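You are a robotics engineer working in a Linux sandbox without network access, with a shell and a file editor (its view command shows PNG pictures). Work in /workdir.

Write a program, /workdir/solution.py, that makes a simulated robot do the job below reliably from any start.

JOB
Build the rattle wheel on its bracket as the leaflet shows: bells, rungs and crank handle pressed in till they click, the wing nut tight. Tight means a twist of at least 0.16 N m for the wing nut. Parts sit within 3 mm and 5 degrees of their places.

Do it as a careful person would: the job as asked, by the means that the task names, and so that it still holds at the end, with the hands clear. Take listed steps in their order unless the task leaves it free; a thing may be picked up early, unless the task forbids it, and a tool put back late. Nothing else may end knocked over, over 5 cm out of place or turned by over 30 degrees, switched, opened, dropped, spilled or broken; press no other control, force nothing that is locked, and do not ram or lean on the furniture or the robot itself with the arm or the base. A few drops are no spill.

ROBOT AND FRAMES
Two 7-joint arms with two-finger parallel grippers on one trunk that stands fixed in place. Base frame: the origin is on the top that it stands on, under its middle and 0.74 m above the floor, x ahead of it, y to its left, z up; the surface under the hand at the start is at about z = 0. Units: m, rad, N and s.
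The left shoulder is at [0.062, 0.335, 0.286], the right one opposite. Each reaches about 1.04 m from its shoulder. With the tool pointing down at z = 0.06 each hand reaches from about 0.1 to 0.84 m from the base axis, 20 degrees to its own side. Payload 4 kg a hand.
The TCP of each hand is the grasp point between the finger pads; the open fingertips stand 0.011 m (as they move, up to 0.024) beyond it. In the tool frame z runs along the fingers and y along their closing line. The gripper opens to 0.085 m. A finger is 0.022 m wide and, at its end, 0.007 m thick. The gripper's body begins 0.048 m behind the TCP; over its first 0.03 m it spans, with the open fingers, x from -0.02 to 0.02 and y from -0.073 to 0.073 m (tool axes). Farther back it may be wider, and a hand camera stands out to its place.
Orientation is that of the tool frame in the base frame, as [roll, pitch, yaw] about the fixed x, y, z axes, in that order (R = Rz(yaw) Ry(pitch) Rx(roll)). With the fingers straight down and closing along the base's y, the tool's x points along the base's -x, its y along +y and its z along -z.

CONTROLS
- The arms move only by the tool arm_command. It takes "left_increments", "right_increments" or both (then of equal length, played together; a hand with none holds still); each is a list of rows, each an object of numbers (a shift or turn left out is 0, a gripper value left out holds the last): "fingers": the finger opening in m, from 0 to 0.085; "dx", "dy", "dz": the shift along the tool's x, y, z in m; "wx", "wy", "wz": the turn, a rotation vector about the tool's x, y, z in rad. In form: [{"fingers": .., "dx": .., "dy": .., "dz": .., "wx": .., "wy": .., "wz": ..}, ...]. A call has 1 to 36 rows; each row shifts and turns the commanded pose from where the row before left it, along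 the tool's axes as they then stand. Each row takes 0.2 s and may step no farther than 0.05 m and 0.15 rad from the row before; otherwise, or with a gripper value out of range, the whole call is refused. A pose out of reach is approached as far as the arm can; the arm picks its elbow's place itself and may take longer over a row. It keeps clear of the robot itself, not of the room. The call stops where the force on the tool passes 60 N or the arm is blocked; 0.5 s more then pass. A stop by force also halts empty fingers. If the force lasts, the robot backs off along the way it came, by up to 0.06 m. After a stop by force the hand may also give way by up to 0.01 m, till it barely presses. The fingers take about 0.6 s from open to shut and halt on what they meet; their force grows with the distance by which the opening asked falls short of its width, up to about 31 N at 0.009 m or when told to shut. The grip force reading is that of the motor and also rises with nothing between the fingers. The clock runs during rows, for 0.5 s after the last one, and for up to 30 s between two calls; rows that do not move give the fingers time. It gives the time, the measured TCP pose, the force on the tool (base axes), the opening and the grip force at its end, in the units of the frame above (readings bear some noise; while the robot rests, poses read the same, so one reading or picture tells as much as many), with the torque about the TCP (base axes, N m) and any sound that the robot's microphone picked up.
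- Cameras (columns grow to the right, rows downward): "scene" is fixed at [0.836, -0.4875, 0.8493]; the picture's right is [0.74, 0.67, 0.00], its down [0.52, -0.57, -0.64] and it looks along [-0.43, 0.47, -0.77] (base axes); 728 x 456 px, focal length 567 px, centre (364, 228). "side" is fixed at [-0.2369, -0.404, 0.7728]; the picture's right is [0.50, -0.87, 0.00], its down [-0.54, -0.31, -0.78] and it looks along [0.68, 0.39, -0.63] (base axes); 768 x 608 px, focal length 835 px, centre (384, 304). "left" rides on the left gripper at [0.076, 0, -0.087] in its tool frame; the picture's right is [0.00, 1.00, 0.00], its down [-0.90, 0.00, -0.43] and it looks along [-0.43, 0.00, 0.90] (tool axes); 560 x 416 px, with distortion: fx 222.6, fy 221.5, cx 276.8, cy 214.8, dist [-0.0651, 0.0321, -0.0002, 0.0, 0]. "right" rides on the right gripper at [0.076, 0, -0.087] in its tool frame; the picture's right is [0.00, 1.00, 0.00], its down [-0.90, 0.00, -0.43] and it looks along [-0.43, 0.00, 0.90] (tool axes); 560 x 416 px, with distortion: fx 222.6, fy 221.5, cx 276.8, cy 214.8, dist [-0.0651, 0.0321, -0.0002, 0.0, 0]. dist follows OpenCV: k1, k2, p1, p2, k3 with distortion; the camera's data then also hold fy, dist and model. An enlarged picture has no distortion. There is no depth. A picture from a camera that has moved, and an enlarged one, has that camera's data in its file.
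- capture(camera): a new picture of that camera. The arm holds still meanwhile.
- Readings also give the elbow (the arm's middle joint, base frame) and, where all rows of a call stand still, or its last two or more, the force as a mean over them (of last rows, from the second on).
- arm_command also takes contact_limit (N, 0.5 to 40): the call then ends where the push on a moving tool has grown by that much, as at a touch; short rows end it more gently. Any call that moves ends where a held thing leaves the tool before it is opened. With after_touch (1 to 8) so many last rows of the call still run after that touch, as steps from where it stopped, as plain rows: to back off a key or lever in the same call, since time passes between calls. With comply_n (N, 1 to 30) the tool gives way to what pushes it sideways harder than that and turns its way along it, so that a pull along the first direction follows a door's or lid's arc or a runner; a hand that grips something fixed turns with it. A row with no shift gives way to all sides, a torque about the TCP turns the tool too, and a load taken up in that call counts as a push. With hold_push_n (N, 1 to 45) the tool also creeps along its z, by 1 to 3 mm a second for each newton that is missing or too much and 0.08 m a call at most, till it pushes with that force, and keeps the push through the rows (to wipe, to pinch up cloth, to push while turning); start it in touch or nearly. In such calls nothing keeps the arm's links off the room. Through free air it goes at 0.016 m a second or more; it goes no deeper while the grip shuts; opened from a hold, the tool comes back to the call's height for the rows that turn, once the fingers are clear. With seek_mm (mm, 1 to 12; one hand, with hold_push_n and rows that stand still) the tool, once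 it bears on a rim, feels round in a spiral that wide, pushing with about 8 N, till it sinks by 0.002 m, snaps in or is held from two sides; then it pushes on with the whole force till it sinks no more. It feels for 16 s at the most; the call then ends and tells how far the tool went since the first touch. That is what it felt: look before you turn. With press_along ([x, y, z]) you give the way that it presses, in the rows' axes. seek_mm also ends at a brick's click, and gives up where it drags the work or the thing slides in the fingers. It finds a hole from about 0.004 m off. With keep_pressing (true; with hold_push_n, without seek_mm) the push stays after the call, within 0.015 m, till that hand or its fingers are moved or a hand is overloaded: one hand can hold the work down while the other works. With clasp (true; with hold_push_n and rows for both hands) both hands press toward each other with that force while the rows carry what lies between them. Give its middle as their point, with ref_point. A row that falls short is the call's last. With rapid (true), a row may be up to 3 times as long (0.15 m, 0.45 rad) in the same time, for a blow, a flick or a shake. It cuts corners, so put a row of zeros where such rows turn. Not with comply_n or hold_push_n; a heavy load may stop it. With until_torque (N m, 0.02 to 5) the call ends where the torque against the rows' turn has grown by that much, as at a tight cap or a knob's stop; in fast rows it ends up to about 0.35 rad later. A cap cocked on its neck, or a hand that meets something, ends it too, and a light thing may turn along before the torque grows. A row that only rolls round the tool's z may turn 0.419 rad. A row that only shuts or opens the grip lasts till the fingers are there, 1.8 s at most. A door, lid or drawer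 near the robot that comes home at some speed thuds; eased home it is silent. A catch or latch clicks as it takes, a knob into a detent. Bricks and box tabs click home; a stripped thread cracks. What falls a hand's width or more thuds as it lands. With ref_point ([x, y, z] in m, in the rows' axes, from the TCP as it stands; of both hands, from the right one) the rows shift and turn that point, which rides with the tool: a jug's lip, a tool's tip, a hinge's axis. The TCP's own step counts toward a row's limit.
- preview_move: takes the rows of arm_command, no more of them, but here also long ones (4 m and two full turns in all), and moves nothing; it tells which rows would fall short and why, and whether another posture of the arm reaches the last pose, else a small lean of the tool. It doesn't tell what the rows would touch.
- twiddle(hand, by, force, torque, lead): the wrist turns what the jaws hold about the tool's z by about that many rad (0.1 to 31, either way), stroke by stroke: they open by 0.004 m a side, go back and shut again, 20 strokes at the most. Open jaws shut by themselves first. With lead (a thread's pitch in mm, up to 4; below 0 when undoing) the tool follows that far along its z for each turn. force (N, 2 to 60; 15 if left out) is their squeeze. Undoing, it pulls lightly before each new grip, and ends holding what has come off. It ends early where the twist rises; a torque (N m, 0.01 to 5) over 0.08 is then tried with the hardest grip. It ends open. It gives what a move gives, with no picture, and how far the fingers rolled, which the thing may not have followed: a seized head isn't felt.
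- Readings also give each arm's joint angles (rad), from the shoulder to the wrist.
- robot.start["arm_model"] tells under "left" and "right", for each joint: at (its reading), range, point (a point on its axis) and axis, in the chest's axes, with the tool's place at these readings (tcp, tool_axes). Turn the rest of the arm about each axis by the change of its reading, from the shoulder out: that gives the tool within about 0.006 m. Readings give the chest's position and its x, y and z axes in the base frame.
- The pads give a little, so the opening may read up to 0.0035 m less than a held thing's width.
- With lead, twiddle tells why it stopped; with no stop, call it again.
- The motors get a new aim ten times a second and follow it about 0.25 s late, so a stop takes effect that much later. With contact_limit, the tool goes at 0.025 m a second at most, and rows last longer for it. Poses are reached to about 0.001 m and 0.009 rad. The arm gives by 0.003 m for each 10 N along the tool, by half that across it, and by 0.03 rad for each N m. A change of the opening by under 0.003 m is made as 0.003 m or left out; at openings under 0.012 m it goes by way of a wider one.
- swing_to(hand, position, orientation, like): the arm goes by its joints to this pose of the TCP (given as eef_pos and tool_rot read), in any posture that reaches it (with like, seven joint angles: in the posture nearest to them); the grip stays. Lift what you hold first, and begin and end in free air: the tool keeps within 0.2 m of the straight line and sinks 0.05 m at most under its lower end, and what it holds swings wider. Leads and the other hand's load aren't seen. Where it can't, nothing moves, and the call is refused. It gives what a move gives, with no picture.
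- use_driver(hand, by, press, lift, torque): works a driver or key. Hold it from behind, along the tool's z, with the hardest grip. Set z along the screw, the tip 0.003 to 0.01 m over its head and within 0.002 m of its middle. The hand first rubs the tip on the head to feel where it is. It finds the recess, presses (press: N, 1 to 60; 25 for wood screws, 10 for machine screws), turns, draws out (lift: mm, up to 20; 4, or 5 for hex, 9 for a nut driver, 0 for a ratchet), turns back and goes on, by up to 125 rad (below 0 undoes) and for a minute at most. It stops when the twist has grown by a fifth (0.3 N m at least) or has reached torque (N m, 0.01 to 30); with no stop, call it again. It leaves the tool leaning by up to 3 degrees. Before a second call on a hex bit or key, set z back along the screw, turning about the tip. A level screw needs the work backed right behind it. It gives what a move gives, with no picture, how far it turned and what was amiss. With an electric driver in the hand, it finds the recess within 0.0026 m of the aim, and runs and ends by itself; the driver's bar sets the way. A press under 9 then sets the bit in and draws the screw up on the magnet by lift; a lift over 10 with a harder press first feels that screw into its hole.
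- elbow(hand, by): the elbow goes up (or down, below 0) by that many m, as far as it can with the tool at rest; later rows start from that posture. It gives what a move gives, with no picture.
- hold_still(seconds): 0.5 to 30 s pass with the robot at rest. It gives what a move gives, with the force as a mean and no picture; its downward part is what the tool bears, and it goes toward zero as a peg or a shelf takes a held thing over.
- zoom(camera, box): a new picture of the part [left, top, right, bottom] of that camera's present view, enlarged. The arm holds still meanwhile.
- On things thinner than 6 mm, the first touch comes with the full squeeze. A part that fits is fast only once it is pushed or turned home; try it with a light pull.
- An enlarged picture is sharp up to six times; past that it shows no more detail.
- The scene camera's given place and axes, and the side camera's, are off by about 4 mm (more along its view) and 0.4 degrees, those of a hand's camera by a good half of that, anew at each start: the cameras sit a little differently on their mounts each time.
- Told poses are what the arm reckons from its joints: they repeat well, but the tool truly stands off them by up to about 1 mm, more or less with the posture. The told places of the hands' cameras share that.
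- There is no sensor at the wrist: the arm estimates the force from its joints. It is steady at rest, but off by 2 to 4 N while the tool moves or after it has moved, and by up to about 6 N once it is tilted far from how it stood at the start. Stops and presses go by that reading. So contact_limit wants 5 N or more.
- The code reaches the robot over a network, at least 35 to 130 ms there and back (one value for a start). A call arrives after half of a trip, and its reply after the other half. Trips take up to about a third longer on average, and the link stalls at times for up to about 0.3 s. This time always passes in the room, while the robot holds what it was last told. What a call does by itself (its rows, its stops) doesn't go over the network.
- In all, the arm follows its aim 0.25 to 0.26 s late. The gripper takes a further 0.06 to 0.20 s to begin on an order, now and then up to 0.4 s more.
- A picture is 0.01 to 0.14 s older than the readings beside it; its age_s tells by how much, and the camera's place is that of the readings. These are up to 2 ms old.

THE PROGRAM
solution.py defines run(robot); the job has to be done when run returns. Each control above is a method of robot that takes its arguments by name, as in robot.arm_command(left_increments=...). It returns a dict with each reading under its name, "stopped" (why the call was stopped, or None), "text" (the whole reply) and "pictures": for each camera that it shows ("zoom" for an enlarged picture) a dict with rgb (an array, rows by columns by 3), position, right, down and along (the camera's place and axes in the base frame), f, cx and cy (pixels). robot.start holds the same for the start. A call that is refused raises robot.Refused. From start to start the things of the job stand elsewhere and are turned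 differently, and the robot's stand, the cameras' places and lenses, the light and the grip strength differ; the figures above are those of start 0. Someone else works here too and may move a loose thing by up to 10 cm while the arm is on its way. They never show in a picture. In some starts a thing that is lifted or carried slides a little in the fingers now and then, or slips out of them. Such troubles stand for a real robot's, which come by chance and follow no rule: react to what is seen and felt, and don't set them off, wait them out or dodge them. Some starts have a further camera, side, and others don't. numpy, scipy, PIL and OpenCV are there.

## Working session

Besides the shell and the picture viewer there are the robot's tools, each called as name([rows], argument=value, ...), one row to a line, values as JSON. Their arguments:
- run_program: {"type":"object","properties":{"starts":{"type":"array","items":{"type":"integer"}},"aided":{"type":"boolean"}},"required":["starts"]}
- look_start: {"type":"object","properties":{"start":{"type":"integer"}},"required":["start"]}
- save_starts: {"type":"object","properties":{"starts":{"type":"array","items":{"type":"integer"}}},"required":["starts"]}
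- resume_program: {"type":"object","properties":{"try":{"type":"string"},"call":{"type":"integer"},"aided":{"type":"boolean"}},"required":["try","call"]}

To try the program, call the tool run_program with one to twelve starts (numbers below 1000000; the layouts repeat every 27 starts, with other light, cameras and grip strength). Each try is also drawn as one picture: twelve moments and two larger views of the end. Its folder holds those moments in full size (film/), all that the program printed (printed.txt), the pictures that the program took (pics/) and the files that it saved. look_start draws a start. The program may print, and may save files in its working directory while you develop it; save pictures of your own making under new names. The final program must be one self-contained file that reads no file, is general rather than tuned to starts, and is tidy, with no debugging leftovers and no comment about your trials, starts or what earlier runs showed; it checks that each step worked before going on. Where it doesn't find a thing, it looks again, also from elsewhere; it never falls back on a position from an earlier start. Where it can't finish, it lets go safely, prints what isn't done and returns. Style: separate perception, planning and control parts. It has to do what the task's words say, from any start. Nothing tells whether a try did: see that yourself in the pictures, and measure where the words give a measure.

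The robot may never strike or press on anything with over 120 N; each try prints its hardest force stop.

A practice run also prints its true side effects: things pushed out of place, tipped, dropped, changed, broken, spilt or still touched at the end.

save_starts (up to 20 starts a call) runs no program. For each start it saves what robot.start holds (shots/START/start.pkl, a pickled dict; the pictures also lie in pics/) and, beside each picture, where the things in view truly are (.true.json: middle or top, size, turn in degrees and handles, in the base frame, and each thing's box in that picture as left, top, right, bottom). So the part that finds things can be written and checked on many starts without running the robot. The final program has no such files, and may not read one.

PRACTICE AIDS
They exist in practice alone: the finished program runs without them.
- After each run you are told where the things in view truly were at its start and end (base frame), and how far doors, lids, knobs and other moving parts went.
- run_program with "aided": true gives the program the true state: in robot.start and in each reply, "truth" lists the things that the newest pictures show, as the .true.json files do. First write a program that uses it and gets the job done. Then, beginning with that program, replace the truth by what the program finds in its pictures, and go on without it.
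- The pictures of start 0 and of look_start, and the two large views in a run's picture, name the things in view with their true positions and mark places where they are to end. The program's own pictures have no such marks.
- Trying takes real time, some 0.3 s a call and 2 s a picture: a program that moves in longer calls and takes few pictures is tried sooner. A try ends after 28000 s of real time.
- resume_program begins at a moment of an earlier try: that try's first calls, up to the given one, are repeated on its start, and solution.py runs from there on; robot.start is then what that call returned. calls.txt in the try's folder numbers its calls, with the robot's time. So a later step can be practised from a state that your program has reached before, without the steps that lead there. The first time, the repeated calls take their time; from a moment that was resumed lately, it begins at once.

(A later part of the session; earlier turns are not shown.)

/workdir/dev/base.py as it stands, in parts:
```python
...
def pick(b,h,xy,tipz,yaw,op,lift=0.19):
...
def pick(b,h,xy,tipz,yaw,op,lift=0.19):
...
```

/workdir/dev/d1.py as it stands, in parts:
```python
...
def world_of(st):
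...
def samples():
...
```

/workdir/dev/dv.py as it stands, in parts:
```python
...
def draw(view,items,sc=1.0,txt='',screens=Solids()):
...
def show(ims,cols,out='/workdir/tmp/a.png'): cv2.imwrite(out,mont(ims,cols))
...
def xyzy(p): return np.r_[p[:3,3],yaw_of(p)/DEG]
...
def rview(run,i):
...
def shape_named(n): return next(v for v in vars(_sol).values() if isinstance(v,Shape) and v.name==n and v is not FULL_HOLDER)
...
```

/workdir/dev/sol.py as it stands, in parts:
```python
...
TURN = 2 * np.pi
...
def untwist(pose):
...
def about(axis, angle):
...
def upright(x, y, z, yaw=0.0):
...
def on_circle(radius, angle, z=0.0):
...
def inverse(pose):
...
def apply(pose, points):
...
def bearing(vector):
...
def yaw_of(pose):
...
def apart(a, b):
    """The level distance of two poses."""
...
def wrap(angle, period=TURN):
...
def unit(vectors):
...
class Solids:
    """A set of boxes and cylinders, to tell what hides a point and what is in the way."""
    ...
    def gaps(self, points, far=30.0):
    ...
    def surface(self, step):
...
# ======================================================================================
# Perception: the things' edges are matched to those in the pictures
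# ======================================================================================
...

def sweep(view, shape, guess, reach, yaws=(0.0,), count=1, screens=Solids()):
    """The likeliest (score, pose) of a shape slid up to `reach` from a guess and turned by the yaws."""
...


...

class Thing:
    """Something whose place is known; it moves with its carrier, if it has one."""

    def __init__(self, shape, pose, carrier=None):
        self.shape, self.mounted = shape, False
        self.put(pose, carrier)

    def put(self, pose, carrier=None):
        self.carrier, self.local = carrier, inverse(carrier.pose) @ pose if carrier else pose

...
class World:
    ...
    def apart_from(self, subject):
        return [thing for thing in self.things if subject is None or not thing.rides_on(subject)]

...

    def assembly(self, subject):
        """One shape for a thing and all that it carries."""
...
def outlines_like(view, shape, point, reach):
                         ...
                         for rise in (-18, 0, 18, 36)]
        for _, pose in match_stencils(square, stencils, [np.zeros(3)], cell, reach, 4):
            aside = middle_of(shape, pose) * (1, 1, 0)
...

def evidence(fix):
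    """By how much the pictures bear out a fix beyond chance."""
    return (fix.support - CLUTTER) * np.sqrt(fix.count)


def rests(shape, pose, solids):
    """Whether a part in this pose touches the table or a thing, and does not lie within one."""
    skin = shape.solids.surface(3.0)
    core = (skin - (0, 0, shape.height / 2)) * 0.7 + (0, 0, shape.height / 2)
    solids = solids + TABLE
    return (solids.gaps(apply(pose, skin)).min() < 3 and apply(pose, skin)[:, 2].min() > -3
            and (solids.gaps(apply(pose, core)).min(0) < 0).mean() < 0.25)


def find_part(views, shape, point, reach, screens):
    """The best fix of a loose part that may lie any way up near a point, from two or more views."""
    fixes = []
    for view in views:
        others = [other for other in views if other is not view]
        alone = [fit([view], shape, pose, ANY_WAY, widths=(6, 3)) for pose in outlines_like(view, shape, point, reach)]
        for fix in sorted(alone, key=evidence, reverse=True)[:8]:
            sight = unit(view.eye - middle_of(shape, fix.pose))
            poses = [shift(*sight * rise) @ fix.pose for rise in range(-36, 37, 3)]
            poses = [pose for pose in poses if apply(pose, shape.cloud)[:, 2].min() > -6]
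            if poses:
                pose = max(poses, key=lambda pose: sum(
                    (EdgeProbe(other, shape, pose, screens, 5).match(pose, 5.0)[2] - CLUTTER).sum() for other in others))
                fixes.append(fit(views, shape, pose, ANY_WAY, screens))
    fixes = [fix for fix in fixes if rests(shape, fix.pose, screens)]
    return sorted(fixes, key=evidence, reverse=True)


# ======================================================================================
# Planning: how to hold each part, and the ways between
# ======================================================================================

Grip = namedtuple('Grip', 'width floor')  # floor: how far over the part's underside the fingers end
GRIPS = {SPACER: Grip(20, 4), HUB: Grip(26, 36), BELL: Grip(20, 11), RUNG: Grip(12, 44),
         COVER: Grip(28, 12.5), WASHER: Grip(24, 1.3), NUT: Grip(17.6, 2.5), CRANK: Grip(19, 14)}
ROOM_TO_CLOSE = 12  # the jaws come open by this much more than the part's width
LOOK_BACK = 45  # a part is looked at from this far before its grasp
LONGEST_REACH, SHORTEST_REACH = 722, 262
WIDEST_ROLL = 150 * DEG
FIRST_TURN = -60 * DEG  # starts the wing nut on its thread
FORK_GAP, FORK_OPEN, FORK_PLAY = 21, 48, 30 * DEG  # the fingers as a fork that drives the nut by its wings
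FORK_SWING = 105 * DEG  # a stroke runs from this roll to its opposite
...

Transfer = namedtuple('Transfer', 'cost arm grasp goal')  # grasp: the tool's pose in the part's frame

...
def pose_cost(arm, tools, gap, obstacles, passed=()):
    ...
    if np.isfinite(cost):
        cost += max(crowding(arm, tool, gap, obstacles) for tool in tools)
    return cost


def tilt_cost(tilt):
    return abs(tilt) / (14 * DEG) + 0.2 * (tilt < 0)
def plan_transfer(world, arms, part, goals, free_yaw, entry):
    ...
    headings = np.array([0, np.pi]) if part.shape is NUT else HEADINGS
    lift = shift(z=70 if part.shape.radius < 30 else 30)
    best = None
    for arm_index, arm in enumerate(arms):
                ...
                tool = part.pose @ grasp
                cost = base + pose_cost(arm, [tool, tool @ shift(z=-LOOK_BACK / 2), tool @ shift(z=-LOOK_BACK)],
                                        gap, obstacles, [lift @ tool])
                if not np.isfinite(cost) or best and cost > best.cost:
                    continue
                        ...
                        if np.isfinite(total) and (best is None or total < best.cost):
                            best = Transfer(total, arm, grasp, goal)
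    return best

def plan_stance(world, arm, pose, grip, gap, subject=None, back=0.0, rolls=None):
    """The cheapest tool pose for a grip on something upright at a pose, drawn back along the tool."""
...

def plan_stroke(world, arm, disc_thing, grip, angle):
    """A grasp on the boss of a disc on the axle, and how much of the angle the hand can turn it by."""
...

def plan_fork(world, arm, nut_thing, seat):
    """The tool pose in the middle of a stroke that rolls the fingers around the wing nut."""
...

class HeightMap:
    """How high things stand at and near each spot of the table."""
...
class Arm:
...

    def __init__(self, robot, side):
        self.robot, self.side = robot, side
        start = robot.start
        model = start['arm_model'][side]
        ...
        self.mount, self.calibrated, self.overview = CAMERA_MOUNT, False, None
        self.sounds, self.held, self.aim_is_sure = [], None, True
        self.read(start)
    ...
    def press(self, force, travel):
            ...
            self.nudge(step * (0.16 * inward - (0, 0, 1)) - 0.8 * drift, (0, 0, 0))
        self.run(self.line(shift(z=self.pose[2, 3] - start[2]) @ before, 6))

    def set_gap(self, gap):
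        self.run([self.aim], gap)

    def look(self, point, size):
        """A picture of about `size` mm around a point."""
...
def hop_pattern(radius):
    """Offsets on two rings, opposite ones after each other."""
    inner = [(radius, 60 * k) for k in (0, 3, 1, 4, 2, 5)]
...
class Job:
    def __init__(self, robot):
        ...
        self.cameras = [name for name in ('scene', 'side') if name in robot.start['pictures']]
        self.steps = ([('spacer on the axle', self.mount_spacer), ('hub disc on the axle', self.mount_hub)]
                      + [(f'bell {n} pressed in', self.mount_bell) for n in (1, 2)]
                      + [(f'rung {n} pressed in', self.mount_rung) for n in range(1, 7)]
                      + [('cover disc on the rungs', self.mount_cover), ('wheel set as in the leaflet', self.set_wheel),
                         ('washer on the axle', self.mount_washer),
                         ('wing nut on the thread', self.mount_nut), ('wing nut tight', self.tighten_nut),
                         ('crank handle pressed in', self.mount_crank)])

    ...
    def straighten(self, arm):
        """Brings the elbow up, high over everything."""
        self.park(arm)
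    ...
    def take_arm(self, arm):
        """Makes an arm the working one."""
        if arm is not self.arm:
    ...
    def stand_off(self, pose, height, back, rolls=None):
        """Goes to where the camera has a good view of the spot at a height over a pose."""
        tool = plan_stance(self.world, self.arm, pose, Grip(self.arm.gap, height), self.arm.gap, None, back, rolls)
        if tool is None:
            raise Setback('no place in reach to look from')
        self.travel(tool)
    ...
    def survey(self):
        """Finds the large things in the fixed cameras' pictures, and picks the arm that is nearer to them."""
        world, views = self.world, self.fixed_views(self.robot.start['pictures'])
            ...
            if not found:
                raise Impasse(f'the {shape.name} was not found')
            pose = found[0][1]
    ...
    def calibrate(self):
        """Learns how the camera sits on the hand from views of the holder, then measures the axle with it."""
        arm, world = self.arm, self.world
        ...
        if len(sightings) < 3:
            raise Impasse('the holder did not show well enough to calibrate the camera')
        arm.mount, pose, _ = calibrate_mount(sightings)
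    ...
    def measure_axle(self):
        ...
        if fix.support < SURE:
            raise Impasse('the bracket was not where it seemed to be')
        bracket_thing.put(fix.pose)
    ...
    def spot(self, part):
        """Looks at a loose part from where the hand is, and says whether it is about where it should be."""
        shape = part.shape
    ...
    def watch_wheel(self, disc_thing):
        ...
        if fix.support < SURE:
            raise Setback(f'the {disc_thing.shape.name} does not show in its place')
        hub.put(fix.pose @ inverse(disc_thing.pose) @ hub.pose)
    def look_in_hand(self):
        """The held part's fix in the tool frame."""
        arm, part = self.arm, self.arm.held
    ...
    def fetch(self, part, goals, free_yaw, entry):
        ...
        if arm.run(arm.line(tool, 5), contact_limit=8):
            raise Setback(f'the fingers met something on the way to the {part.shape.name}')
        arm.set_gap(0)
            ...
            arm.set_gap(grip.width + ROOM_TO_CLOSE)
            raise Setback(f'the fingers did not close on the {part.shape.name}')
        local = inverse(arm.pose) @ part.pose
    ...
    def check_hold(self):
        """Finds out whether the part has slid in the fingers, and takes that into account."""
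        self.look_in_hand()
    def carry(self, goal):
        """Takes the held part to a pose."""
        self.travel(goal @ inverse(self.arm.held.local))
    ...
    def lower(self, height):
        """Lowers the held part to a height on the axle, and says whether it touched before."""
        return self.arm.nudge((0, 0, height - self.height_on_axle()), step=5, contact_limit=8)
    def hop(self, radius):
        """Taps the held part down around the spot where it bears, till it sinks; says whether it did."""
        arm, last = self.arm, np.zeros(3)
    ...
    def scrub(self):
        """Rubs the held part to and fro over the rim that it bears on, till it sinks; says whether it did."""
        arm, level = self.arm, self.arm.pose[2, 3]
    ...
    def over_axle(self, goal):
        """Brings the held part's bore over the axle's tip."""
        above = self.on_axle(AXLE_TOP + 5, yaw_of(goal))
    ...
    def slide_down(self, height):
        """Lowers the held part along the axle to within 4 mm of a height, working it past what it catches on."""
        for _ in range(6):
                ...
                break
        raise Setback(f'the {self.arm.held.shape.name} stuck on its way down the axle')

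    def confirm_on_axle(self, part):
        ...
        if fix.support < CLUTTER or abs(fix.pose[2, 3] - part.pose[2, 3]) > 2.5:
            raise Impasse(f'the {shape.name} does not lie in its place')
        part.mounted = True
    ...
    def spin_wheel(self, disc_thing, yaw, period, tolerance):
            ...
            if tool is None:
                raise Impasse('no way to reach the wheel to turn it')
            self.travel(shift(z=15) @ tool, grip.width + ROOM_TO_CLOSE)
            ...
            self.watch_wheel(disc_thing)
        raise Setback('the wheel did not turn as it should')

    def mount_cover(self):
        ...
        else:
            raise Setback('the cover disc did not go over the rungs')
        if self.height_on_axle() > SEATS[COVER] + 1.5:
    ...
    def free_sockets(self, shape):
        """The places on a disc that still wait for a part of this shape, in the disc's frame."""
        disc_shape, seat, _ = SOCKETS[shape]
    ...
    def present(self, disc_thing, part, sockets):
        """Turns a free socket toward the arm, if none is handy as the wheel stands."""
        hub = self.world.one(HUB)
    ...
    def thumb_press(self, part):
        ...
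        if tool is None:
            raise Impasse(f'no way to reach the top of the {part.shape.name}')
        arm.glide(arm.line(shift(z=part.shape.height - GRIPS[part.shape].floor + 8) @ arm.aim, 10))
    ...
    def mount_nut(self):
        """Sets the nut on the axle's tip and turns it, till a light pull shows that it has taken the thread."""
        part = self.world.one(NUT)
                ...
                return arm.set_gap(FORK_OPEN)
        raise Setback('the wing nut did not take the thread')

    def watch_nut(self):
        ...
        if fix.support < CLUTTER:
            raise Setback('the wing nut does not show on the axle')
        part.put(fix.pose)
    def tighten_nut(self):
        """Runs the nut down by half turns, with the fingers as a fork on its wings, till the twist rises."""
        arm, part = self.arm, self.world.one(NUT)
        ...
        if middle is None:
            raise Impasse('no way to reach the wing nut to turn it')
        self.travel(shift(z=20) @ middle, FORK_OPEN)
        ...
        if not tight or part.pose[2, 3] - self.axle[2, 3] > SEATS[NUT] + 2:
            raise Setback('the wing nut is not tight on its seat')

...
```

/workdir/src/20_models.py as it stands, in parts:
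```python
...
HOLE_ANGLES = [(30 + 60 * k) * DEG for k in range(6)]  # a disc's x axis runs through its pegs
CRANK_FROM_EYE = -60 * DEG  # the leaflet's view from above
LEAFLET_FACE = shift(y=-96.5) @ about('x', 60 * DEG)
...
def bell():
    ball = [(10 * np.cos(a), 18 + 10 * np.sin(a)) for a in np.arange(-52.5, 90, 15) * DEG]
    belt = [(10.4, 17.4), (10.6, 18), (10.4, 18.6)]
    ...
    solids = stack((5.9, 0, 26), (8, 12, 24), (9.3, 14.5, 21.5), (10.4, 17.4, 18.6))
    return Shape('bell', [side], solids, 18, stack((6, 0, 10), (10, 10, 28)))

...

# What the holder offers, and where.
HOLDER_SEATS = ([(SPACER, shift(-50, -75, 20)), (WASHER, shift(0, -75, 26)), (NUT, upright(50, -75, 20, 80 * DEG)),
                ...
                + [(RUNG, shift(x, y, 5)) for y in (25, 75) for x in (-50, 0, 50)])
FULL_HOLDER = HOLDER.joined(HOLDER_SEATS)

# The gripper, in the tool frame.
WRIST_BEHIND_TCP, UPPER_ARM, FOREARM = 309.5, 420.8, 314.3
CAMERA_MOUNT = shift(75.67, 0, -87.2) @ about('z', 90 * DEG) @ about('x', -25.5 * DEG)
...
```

```bash
cd /workdir/dev; cat > d2.py <<'E'
from d1 import *
ims=[]
for name,run,r in samples():
    if name not in sys.argv[1:]: continue
    shape=shape_named(r['shape']); w=world_of(r['state']); V=[rview(run,i) for i in r['close']]; c=r['true'][1]; S=w.screens()
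    best=max((fit(V,shape,shift(*c)@a,ANY_WAY,S) for g in attitudes(shape,4) for a in g),key=evidence)
    print(name,'best at truth',evidence(best),best.support,best.count,xyzy(best.pose),lean_of(best.pose)/DEG,rests(shape,best.pose,S))
    for v in V:
        P=outlines_like(v,shape,c+[8,-8,5],50); px=v.project(c)
        print('  ',[(round(np.linalg.norm(v.project(middle_of(shape,p))-px)),round(lean_of(p)/DEG)) for p in P])
        im=draw(v,[(shape,best.pose)],2,name,S); x,y=np.round(px*2).astype(int); ims.append(im[max(y-150,0):y+150,max(x-150,0):x+150].copy())
show(ims,4)
E
python d2.py 1.3 1.4 2.0 2.5 2.6 7.0
```

```text
1.3 best at truth 5.931631501238656 0.9049353688194217 170 [400.19  13.97  88.43  -1.88] 2.2271707551715663 False
   [(2, 3), (34, 6), (176, 14), (153, 12), (4, 27), (85, 36), (128, 19), (46, 37), (140, 50), (122, 51), (144, 49), (74, 70), (194, 78), (200, 78), (210, 78), (184, 78)]
   [(2, 3), (34, 7), (23, 6), (111, 12), (4, 27), (43, 37), (143, 40), (110, 20), (101, 53), (90, 55), (111, 53), (88, 54), (142, 79), (133, 79), (129, 103), (161, 81)]
1.4 best at truth 2.5234450291447934 0.6013461753813885 278 [535.78 -57.68  20.27 -86.6 ] 0.8636622433065241 True
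   [(117, 14), (94, 10), (98, 12), (3, 3), (19, 94), (57, 89), (13, 94), (103, 79), (117, 166), (116, 167), (98, 170), (60, 173)]
   [(140, 14), (130, 12), (123, 13), (107, 12), (131, 77), (29, 95), (22, 94), (31, 93), (131, 167), (126, 167), (138, 167), (114, 168)]
2.0 best at truth 3.8309065044177033 0.8389696228245953 97 [438.79 -22.15  20.93 129.7 ] 123.66909096848185 True
   [(119, 15), (8, 3), (108, 13), (63, 10), (7, 29), (116, 26), (119, 24), (93, 39), (118, 50), (130, 69), (129, 71), (113, 52), (130, 92), (118, 70), (77, 79), (85, 73), (128, 121), (118, 97), (105, 99), (97, 98), (49, 148), (127, 151), (71, 141), (6, 141), (114, 166), (71, 175), (108, 167), (70, 176)]
   [(88, 12), (108, 14), (97, 9), (68, 4), (88, 21), (87, 26), (109, 38), (55, 25), (120, 51), (72, 55), (88, 52), (71, 50), (77, 84), (84, 72), (95, 95), (138, 72), (88, 98), (150, 108), (120, 100), (124, 119), (115, 142), (88, 147), (55, 148), (103, 138), (84, 168), (134, 168), (75, 175), (72, 175)]
2.5 best at truth 3.5195656187579956 0.6595870826032114 282 [ 594.77 -131.67   21.47   72.77] 3.7793581727969894 True
   [(3, 3), (88, 9), (127, 14), (90, 7), (43, 91), (150, 78), (20, 88), (186, 87), (11, 176), (65, 175), (133, 165), (134, 166)]
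   [(98, 10), (59, 5), (128, 14), (159, 16), (146, 83), (45, 93), (167, 80), (18, 90), (133, 166), (59, 175), (87, 171), (108, 169)]
2.6 best at truth 2.4375084880927633 0.6538346997492037 143 [473.89  -1.56   6.79 -84.25] 80.10536298415019 True
   [(26, 3), (38, 3), (96, 12), (140, 17), (22, 32), (27, 34), (137, 40), (98, 39), (96, 64), (23, 61), (120, 70), (23, 58), (27, 83), (119, 92), (97, 83), (22, 80), (23, 108), (122, 100), (126, 97), (83, 114), (24, 136), (119, 146), (132, 129), (34, 136), (122, 169), (117, 166), (102, 167), (16, 178)]
   [(25, 4), (19, 1), (22, 4), (45, 4), (18, 33), (32, 34), (130, 41), (98, 38), (143, 48), (33, 65), (42, 56), (50, 64), (36, 83), (126, 92), (148, 69), (41, 87), (134, 121), (161, 101), (39, 116), (33, 104), (125, 147), (150, 151), (36, 135), (97, 146), (21, 178), (123, 169), (47, 176), (11, 177)]
7.0 best at truth 4.156508178455237 0.7928230165314303 147 [629.16  46.52  22.06 -12.47] 1.8568278282678774 True
   [(5, 3), (123, 15), (86, 7), (132, 16), (9, 33), (136, 22), (123, 41), (113, 23), (15, 63), (143, 45), (82, 56), (116, 48), (15, 85), (139, 99), (117, 69), (95, 88), (18, 114), (146, 123), (72, 115), (142, 123), (16, 144), (97, 140), (137, 148), (140, 151), (118, 169), (165, 166), (91, 169), (88, 170)]
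   [(3, 3), (202, 16), (126, 14), (202, 16), (8, 30), (150, 22), (200, 25), (138, 22), (14, 63), (74, 59), (12, 60), (8, 62), (16, 86), (136, 97), (13, 81), (92, 86), (78, 110), (138, 125), (210, 123), (79, 99), (159, 139), (12, 144), (78, 140), (138, 151), (161, 167), (79, 175), (116, 169), (105, 170)]
```

View /workdir/tmp/a.png

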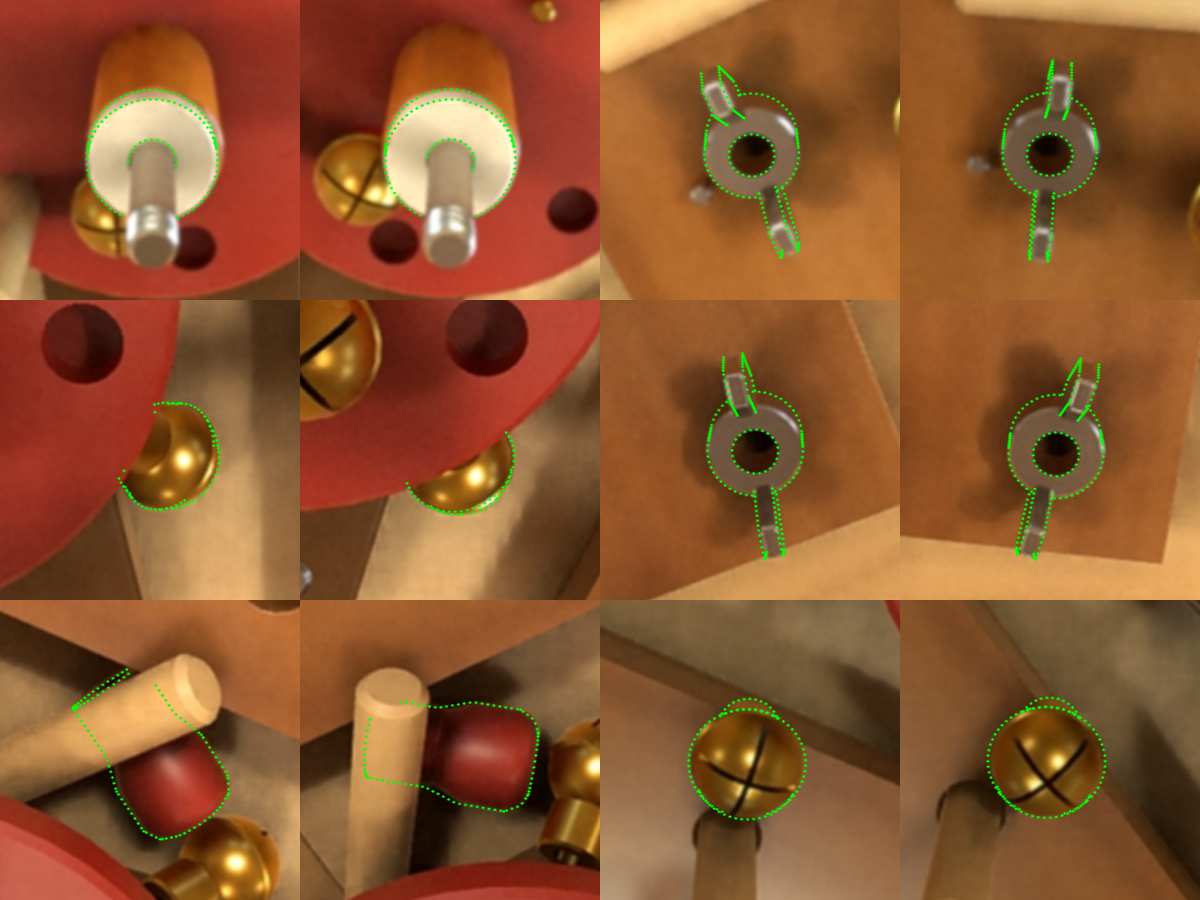

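```bash
cd /workdir; mkdir -p dev/bak1; cp src/*.py dev/bak1/; python - <<'E'
p='/workdir/src/35_search.py'; s=open(p).read()
s=s.replace("cell, reach, 4):","cell, reach, 8):")
a=s.index('def evidence(')
s=s[:a]+'''def rests(shape, pose, solids):
    """Whether a part in this pose touches the table or a thing, and does not lie within one."""
    skin = shape.solids.surface(3.0)
    core = (skin - (0, 0, shape.height / 2)) * 0.75 + (0, 0, shape.height / 2)
    skin, core = apply(pose, skin), apply(pose, core[np.hypot(*core[:, :2].T) > 4.3])
    solids = solids + TABLE
    return solids.gaps(skin).min() < 3 and skin[:, 2].min() > -3 and (solids.gaps(core).min(0) < 0).mean() < 0.25


def find_part(views, shape, point, reach, screens):
    """The best fix of a loose part that may lie any way up near a point, from two or more views."""
    def glimpse(others, pose):
        return sum((EdgeProbe(view, shape, pose, screens, 5).match(pose, 5.0)[2] - CLUTTER).sum() for view in others)

    def merit(fix):
        lean = lean_of(fix.pose)
        steady = min(lean, abs(lean - LYING.get(shape, np.pi / 2))) < 6 * DEG
        return evidence(fix) + 0.5 * steady if rests(shape, fix.pose, screens) else -np.inf

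    fixes = [NO_FIX]
    for view in views:
        others = [other for other in views if other is not view]
        alone = [fit([view], shape, pose, ANY_WAY, widths=(6, 3)) for pose in outlines_like(view, shape, point, reach)]
        for fix in sorted(alone, key=evidence, reverse=True)[:12]:
            sight = unit(view.eye - middle_of(shape, fix.pose))
            poses = [shift(*sight * rise) @ fix.pose for rise in range(-33, 34, 3)]
            poses = [pose for pose in poses if apply(pose, shape.cloud)[:, 2].min() > -6]
            if poses:
                fixes.append(fit(views, shape, max(poses, key=lambda pose: glimpse(others, pose)), ANY_WAY, screens))
    best = max(fixes, key=merit)
    if not np.isfinite(merit(best)) or not best.count:
        return NO_FIX
    pivot = shift(z=BALL if shape is BELL else shape.height / 2)
    if shape in PEGS:
        poses = [best.pose @ about('z', spin * DEG) for spin in range(10, 60, 10)]
    else:
        poses = [shift(*(best.pose @ pivot)[:3, 3]) @ attitude @ shift(z=shape.height / 2) @ inverse(pivot)
                 for group in attitudes(shape, 6) for attitude in group]
    likely = sorted(poses, key=lambda pose: -glimpse(views, pose))[:8]
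    return max([best] + [fit(views, shape, pose, ANY_WAY, screens) for pose in likely], key=merit)


def come_to_rest(views, shape, pose, screens, levels):
    """A found pose made exact: upright if it is nearly so, and lying on a level if it nearly does."""
    if shape in TWO_ENDED and pose[2, 2] < 0:
        pose = pose @ end_over_end(shape)
    if lean_of(pose) < 7 * DEG:
        guess = upright(*middle_of(shape, pose) - (0, 0, shape.height / 2), yaw_of(pose))
        pose = fit(views, shape, guess, (2, 2, 2, 0, 0, 0.1), screens, widths=(6, 3)).pose
    drop = min(apply(pose, shape.solids.surface(2.0))[:, 2].min() - np.array(levels), key=abs)
    return shift(z=-drop) @ pose if abs(drop) < 1.8 else pose


def first_hit(view, pixel, solids):
    """The point on a pixel's line of sight that lies just over the table or the first thing on it."""
    ray = view.camera[:3, :3] @ np.r_[(pixel - view.centre) / view.focal, 1]
    points = view.eye + np.outer((np.arange(140, 5, -3) - view.eye[2]) / min(ray[2], -1e-3), ray)
    hits = np.nonzero((solids + TABLE).gaps(points + (0, 0, -9), 3).min(0) < 0)[0]
    return points[hits[0] if len(hits) else -1]


def changes(before, after, solids):
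    """Where two views from about the same place differ: (point, area)."""
    corners = after.size * np.array([(0.1, 0.1), (0.9, 0.1), (0.9, 0.9), (0.1, 0.9)])
    far = apply(after.camera, np.c_[(corners - after.centre) / after.focal, np.ones(4)] * 380)
    warp = cv2.getPerspectiveTransform(before.project(far).astype(np.float32), corners.astype(np.float32))
    old = cv2.warpPerspective(before.image, warp, tuple(map(int, after.size)), borderMode=cv2.BORDER_REPLICATE)
    old *= np.median((after.image + 5) / (old + 5), axis=(0, 1))
    near = np.ones((3, 3), np.uint8)
    beyond = np.maximum(after.image - cv2.dilate(old, near), cv2.erode(old, near) - after.image)
    changed = (np.linalg.norm(np.maximum(beyond, 0), axis=2) > max(12, 4 * after.grain)).astype(np.uint8)
    count, labels = cv2.connectedComponents(cv2.dilate(changed, near, iterations=2))
    found = []
    for label in range(1, count):
        pixels = np.argwhere((labels == label) & (changed > 0))[:, ::-1]
        if len(pixels) > 3:
            point = first_hit(after, pixels.mean(0), solids)
            found.append((point, len(pixels) * after.pixel_size(point) ** 2))
    return found


def leads(befores, afters, shape, last_seen, solids):
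    """The points where a lost part may have come to rest, by what has changed; the likeliest first."""
    size = shape.radius * max(shape.height, shape.radius)
    blobs = [(point, min(area / size, 1, 8 * size / area)) for before, after in zip(befores, afters)
             for point, area in changes(before, after, solids)]
    points = []
    while blobs and len(points) < 5:
        def score(blob):
            near = sum(weight for point, weight in blobs if np.linalg.norm(point - blob[0]) < 25)
            return (near + blob[1]) / (1 + (np.linalg.norm((blob[0] - last_seen)[:2]) / 200) ** 2)

        best = max(blobs, key=score)
        if score(best) < 0.1:
            break
        points.append(best[0])
        blobs = [blob for blob in blobs if np.linalg.norm(blob[0] - best[0]) > 30 + shape.radius / 2]
    return points


'''
open(p,'w').write(s)

p='/workdir/src/30_perception.py'; s=open(p).read()
s=s.replace('''def sweep(view, shape''','''def evidence(fix):
    """By how much the pictures bear out a fix beyond chance."""
    return (fix.support - CLUTTER) * np.sqrt(fix.count)


def sweep(view, shape''')
a=s.index('class Thing:')
world=s[a:]; s=s[:a]
s+='''def turn_to_riders(view, shape, riders, pose, screens):
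    """A wheel's pose, turned by whole holes if its pegs and what it carries show clearly better so."""
    pegs = [(PEGS[shape][0], place) for place in PEGS[shape][1]]
    marks = Shape('marks', [], Solids(), shape.level + 10, shape.hull).joined(pegs + riders)
    poses = [pose @ about('z', turn * 60 * DEG) for turn in range(6)]
    scores = [evidence(fit([view], marks, each, (0.3, 0.3, 0, 0, 0, 0), screens + shape.solids.moved(pose), widths=(3,)))
              for each in poses]
    return poses[np.argmax(scores)] if max(scores) > max(scores[0], 0) + 1.2 else pose


'''
open(p,'w').write(s)
world=world.replace("        self.shape, self.mounted = shape, False\n","        self.shape, self.mounted = shape, False\n        self.astray = False  # it has to be looked for; its pose is where it was last known to be\n        self.failed = []  # tool poses at which taking it went wrong\n")
world=world.replace("return [thing for thing in self.things if subject is None or not thing.rides_on(subject)]","return [thing for thing in self.things if not (thing.astray or subject and thing.rides_on(subject))]")
a=world.index('    def assembly(')
world=world[:a]+'''    def riders(self, subject):
        """What a thing carries, as (shape, pose in its frame)."""
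        return [(thing.shape, inverse(subject.pose) @ thing.pose) for thing in self.apart_from(None)
                if thing is not subject and thing.rides_on(subject)]

    def assembly(self, subject):
        """One shape for a thing and all that it carries."""
        return subject.shape.joined(self.riders(subject))


'''
open('/workdir/src/40_world.py','w').write(world)

p='/workdir/src/20_models.py'; s=open(p).read()
s=s.replace('''# What the holder offers''','''TWO_ENDED = (RUNG, SPACER, WASHER)  # may go on either way up
LYING = {BELL: 77 * DEG, CRANK: 83.5 * DEG}  # the lean of a part on its side, where that is no right angle


def end_over_end(shape):
    return shift(z=shape.height) @ about('x', np.pi)


# What the holder offers''')
s=s.replace("CRANK_FROM_EYE =","BALL = 18.0  # the height of the middle of a bell's ball\nCRANK_FROM_EYE =")
s=s.replace("18 + 10 * np.sin(a)","BALL + 10 * np.sin(a)").replace("solids, 18, stack((6, 0, 10)","solids, BALL, stack((6, 0, 10)")
s=s.replace("FULL_HOLDER = HOLDER.joined(HOLDER_SEATS)\n","FULL_HOLDER = HOLDER.joined(HOLDER_SEATS)\nHOLDER_CLEARINGS = ([shift(x, y, 20) for x in (-58, 58) for y in (-50, 0, 50)]\n                    + [shift(x, y, 20) for x in (-25, 25) for y in (-85, 85)])\n")
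open(p,'w').write(s)

p='/workdir/src/50_planning.py'; s=open(p).read()
s=s.replace("ROOM_TO_CLOSE = 12","""# Where else a fallen part can be held: (height on its axis, width there).
HOLDS = {SPACER: [(7, 20)], WASHER: [(3, 24)], NUT: [(13, 37)], BELL: [(BALL, 20), (4, 12)], CRANK: [(21.5, 19), (5, 15)],
         RUNG: [(height, 12) for height in (43, 55, 32, 21, 9)], HUB: [], COVER: []}
PAD_SPOTS = [(0, 8), (6, 5), (-6, 5), (0, 4.5), (7, 3), (-7, 3)]  # from the pads' middle line and from their end
ROOM_TO_CLOSE = 12""")
s=s.replace("'cost arm grasp goal')","'cost arm grasp width goal')")
s=s.replace("best = Transfer(total, arm, grasp, goal)","best = Transfer(total, arm, grasp, grip.width, goal)")
s=s.replace("""                cost = base + pose_cost(arm, [tool, tool @ shift(z=-LOOK_BACK / 2), tool @ shift(z=-LOOK_BACK)],
                                        gap, obstacles, [lift @ tool])
""","""                cost = base + pick_cost(arm, part, tool, gap, obstacles)
""")
s=s.replace("    lift = shift(z=70 if part.shape.radius < 30 else 30)\n","")
s=s.replace('''def tilt_cost(tilt):''','''def pick_cost(arm, part, tool, gap, obstacles):
    """The cost of coming in along the tool to take a part, and of lifting it."""
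    way_in = [tool, tool @ shift(z=-LOOK_BACK / 2), tool @ shift(z=-LOOK_BACK)]
    lifted = shift(z=70 if part.shape.radius < 30 else 30) @ tool
    mishaps = sum(np.linalg.norm(untwist(inverse(tool) @ other) / [25, 25, 25, 0.4, 0.4, 0.4]) < 1 for other in part.failed)
    return pose_cost(arm, way_in, gap, obstacles, [lifted]) + 3 * mishaps


def tilt_cost(tilt):''')
s=s.replace("""        cost += max(crowding(arm, tool, gap, obstacles) for tool in tools)
""","""        cost += max(crowding(arm, tool, gap, obstacles) for tool in tools)
""")
s=s.replace('''def plan_stance(''','''def way_out(part, tool, gap, obstacles):
    """The level pull that frees a taken part from what hangs over it, so that it can be lifted; or None."""
    cloud = np.vstack([apply(part.pose, part.shape.solids.surface(4)), apply(tool, fingers(gap).surface(8))])
    allowed = np.minimum(obstacles.gaps(cloud).min(1) - 0.7, 1.0)
    for pull in [np.zeros(3)] + [on_circle(radius, angle)[:3, 3] for radius in (10, 20, 35, 55) for angle in HEADINGS[::2]]:
        steps = [pull * share + (0, 0, 1) for share in (1, 0.7, 0.35)] + [pull + (0, 0, z) for z in range(6, 80, 9)]
        if all((obstacles.gaps(cloud + step, 3).min(1) > allowed).all() for step in steps):
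            return pull
    return None


def any_grasps(part):
    """All ways to hold a part that lies anyhow: (cost, turn, hold, width), the grasp being turn @ hold.

    The turn leaves the part's shape as it is; the hold closes along the turned part's y.
    """
    shape = part.shape
    holds = [(0.0, grasp_on(GRIPS[shape], 0, tilt), GRIPS[shape].width) for tilt in TILTS]
    for (rank, (height, width)), (aside, depth) in itertools.product(enumerate(HOLDS[shape]), PAD_SPOTS):
        holds += [(0.3 * rank + (8 - depth) / 5,
                   shift(z=height) @ pointing(0, tilt) @ shift(aside, 0, depth - fingertip(width)), width)
                  for tilt in np.r_[-140:-20:15, 35:150:10] * DEG]
    for flip in [np.eye(4)] + [end_over_end(shape)] * (shape in TWO_ENDED):
        downhill = bearing(-(part.pose @ flip)[2, :2])
        for heading in downhill + HEADINGS:
            for cost, hold, width in holds:
                across_wings = width > 30
                if shape is not NUT or abs(wrap(heading - np.pi / 2 * across_wings, np.pi)) < 0.13 + 0.3 * across_wings:
                    yield cost, flip @ about('z', heading), hold, width


def plan_set_down(world, arm, part, hold, width, spots, standing):
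    """The cheapest (cost, pose) for a held part on one of the clear spots, standing or lying handily."""
    shape, obstacles = part.shape, world.obstacles(part)
    attitude = about('y', 0 if standing else np.sign(hold[0, 2]) * LYING.get(shape, np.pi / 2))
    attitude = shift(z=-apply(attitude, shape.solids.surface(2.0))[:, 2].min()) @ attitude
    attitude = shift(*-middle_of(shape, attitude) * (1, 1, 0)) @ attitude
    next_hold = shift(z=shape.height * 0.6) @ pointing(0, np.sign(hold[0, 2]) * 55 * DEG) @ shift(z=-20)
    next_hold = next_hold @ about('z', np.pi * (hold[0, 2] < 0))
    options = []
    for spot, heading in itertools.product(spots, HEADINGS):
        goal = upright(*spot[:3, 3], heading) @ attitude
        tools = [goal @ hold] + [goal @ next_hold] * (not standing)
        ease = sum(strain(arm, tool) + 0.3 * abs(roll_of(arm, tool)) for tool in tools)
        options.append((ease + (spot[2, 3] > 10) + apart(spot, part.pose) / 400, goal, tools))
    best = (np.inf, None)
    for cost, goal, tools in sorted(options, key=lambda option: option[0]):
        if cost >= best[0]:
            break
        if obstacles.gaps(apply(shift(z=10) @ goal, shape.cloud)).min() > 7:
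            cost += pose_cost(arm, tools + [tools[0] @ shift(z=-30)], width + ROOM_TO_CLOSE, obstacles)
            best = min(best, (cost, goal), key=lambda option: option[0])
    return best


def plan_rescue(world, arms, part, spots):
    """How to take a part that lies anyhow, and where to set it down: standing if that can be done."""
    obstacles, placings = world.obstacles(part), {}
    picks = []
    for cost, turn, hold, width in any_grasps(part):
        tool = part.pose @ turn @ hold
        tips = apply(tool, [(x, y * (width / 2 + 14), fingertip(width)) for x in (-11, 11) for y in (-1, 1)])
        if tool[2, 2] < -0.45 and abs(tool[2, 1]) < 0.6 and tips[:, 2].min() > 0.6:
            standing = hold[2, 2] < -0.4 and hold[0, 2] > -0.6
            cost += 2 * abs(tool[2, 1]) + 2 * (1 + tool[2, 2]) + (2 * (1 + hold[2, 2]) if standing else 7)
            picks += [(cost + 6 * index + strain(arm, tool), arm, turn, hold, width, standing)
                      for index, arm in enumerate(arms)]
    best = Transfer(np.inf, None, None, 0, None)
    for cost, arm, turn, hold, width, standing in sorted(picks, key=lambda pick: pick[0]):
        if cost >= best.cost - 1:
            break
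        tool = part.pose @ turn @ hold
        cost += pick_cost(arm, part, tool, width + ROOM_TO_CLOSE, obstacles) - strain(arm, tool)
        if cost >= best.cost - 1:
            continue
        key = (arm.side, hold.tobytes())
        if key not in placings:
            placings[key] = plan_set_down(world, arm, part, hold, width, spots, standing)
        placing, goal = placings[key]
        if cost + placing < best.cost and way_out(part, tool, width, obstacles) is not None:
            best = Transfer(cost + placing, arm, turn @ hold, width, goal @ inverse(turn))
    return best if best.arm else None


def plan_stance(''')
a=s.index('def plan_stroke('); b=s.index('def plan_fork(')
s=s[:a]+'''def plan_stroke(world, arm, handle, grip, angle):
    """A grasp on a handle of the wheel, and how much of the angle the hand can turn the wheel by."""
    wheel, gap, step = world.one(HUB), grip.width + ROOM_TO_CLOSE, np.sign(angle) * HEADINGS[1]
    centre, needed = shift(*wheel.pose[:3, 3]), int(np.ceil(angle / step))
    riders = sum((thing.shape.hull.moved(thing.pose) for thing in world.things
                  if thing.rides_on(wheel) and thing is not handle), Solids())
    fixed = world.obstacles(wheel)
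    best = (np.inf, None, 0.0)
    for tilt, heading in itertools.product(TILTS[:6], HEADINGS):
        tool = shift(*handle.pose[:3, 3]) @ grasp_on(grip, heading, tilt)
        tools = [centre @ about('z', k * step) @ inverse(centre) @ tool for k in range(needed + 1)]
        strains = [max(strain(arm, each), strain(arm, shift(z=30) @ each)) for each in tools]
        count = int(np.argmax(np.isinf(strains + [np.inf]))) - 1
        if count > 0:
            turned = min(count * abs(step), abs(angle))
            cost = tilt_cost(tilt) + max(strains[:count + 1]) + 3 * (np.ceil(abs(angle) / turned - 1e-6) - 1)
            if cost < best[0]:
                cost += crowding(arm, tool, gap, riders)
                cost += max(crowding(arm, each, gap, fixed) for each in tools[:count + 1])
                best = min(best, (cost, tool, np.sign(angle) * turned), key=lambda option: option[0])
    return best[1:]


'''+s[b:]
s=s.replace('''class HeightMap:''','''def plan_views(world, arm, point):
    """Up to three tool poses from which the camera sees a point, from well-spread directions."""
    obstacles, screens = world.obstacles(), world.screens()
    around = point + 8 * unit(np.array(list(itertools.product((-1, 0, 1), (-1, 0, 1), (0, 1)))))
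    options = []
    for heading, tilt in itertools.product(HEADINGS[::2], np.array([-22, -8, 15, 32, 48, 62]) * DEG):
        for distance in (210, 280):
            tool = shift(*point) @ pointing(heading, tilt) @ shift(0.27 * distance - 76, 0, 87 - 0.96 * distance)
            cost, eye = strain(arm, tool), (tool @ CAMERA_MOUNT)[:3, 3]
            if np.isfinite(cost) and crowding(arm, tool, 85, obstacles) < 0.5:
                options.append((cost + abs(tilt - 15 * DEG) + 0.3 * abs(roll_of(arm, tool))
                                + 6 * screens.hide(eye, around).mean(), tool, unit(eye - point)))
                break
    chosen = []
    while len(chosen) < min(3, len(options)):
        chosen.append(min(options, key=lambda option: option[0] + sum(
            5 * max(0.0, 1 - np.linalg.norm(option[2] - other[2]) / 0.8) ** 2 for other in chosen)))
    return sorted((option[1] for option in chosen), key=lambda tool: roll_of(arm, tool))


class HeightMap:''')
open(p,'w').write(s)

p='/workdir/src/60_control.py'; s=open(p).read()
s=s.replace("    def __init__(self, robot, side):\n        self.robot, self.side = robot, side\n","    def __init__(self, robot, side, sounds):\n        self.robot, self.side, self.sounds = robot, side, sounds\n")
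s=s.replace("self.sounds, self.held, self.aim_is_sure = [], None, True","self.held, self.aim_is_sure = None, True")
s=s.replace('''        self.run(self.line(shift(z=self.pose[2, 3] - start[2]) @ before, 6))
''','''        self.run(self.line(shift(z=self.pose[2, 3] - start[2]) @ before, 6))

    def rest(self):
        """Reads the force and the twist at rest."""
        self.read(self.robot.hold_still(seconds=0.5))
''')
open(p,'w').write(s)
E
rm src/70_job.py
cat > src/70_observer.py <<'E'
# ======================================================================================
# Looking about: the arms take their cameras where something has to be found or measured
# ======================================================================================

SEATS = {SPACER: 16.0, HUB: 30.0, COVER: 88.0, WASHER: 114.0, NUT: 120.5}  # heights on the axle
THREAD_START = 128.5  # the height at which the wing nut takes the thread
LEVELS = (0, 10, 16, 20, 42, 98)  # the heights of the flat tops that a part may come to lie on
SURE = 0.55  # the support from which a fix is believed
STANDING = (20, 20, 0.3, 0, 0, 0.3)
SMALL_TURNS = np.arange(-3, 3.1, 1.5) * DEG
UNKNOWN_SPIN = np.arange(-30, 30, 3) * DEG


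class Observer:
    """Keeps the world up to date. The first of the arms is the working one."""

    def __init__(self, robot):
        self.robot, self.world, self.sounds = robot, World(), []
        self.arms = [Arm(robot, side, self.sounds) for side in ('right', 'left')]
        self.cameras = [name for name in ('scene', 'side') if name in robot.start['pictures']]
        self.overviews = {}  # the last pictures of the whole work place, by the arm that took them

    @property
    def arm(self):
        return self.arms[0]

    @property
    def axle(self):
        return self.world.one(AXLE).pose

    def on_axle(self, height, yaw=0.0):
        return upright(*apply(self.axle, (0, 0, height)), yaw)

    # ---- getting about

    def travel(self, goal, gap=None):
        arm = self.arm
        if arm.askew and not arm.held:
            self.straighten(arm)
        arm.follow(plan_way(self.world, arm, goal, arm.gap if gap is None else gap, arm.held), goal, gap)

    def straighten(self, arm):
        """Brings the elbow up, high over everything."""
        self.park(arm)
        arm.swing(shift(50) @ arm.aim)

    def park(self, arm):
        side = np.sign(arm.shoulder[1])
        goal = shift(*arm.shoulder[:2] + (270, side * 110), 430) @ pointing(side * -100 * DEG)
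        arm.follow(plan_way(self.world, arm, goal, arm.gap, None), goal)

    def take_arm(self, arm):
        """Makes an arm the working one."""
        if arm is not self.arm:
            self.park(self.arm)
            self.arms.reverse()
        if not arm.calibrated:
            self.calibrate()

    def stand_off(self, pose, height, back, rolls=None):
        """Goes to where the camera has a good view of the spot at a height over a pose."""
        tool = plan_stance(self.world, self.arm, pose, Grip(self.arm.gap, height), self.arm.gap, None, back, rolls)
        if tool is None:
            raise Setback('no place in reach to look from')
        self.travel(tool)

    # ---- the large things

    def fixed_views(self):
        return [View(self.robot.capture(camera=camera)['pictures'][camera]) for camera in self.cameras]

    def survey(self):
        """Finds the large things in the fixed cameras' pictures, and picks the arm that is nearer to them."""
        world, views = self.world, [View(self.robot.start['pictures'][camera]) for camera in self.cameras]
        middle, reach = (520, 0), 850
        for shape in (FULL_HOLDER, BRACKET, HUB, COVER, LEAFLET):
            found = find_on_table(views, shape, middle, reach, world.screens())
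            if not found:
                raise Impasse(f'the {shape.name} was not found')
            pose = found[0][1]
            if shape is FULL_HOLDER:
                holder_thing = world.add(HOLDER, pose)
                for part, seat in HOLDER_SEATS:
                    world.add(part, pose @ seat, holder_thing)
                middle, reach = pose[:2, 3], 330
            else:
                world.add(shape, pose)
            if shape is BRACKET:
                world.add(AXLE, pose)
                middle, reach = pose[:2, 3], 450
        self.arms.sort(key=self.awkwardness)
        self.park(self.arms[1])
        self.calibrate()

    def awkwardness(self, arm):
        ranges = [np.linalg.norm(self.world.one(shape).pose[:2, 3] - arm.shoulder[:2])
                  for shape in (AXLE, AXLE, AXLE, HOLDER, HOLDER, HUB, COVER)]
        return sum(max(0, each - 560) + 3 * max(0, 300 - each) for each in ranges)

    def calibrate(self):
        """Learns how the camera sits on the hand from views of the holder, then measures the axle with it."""
        arm, world = self.arm, self.world
        holder_thing, sightings = world.one(HOLDER), []
        shape, obstacles = world.assembly(holder_thing), world.obstacles()
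        sense = np.sign(roll_of(arm, arm.pose)) or 1
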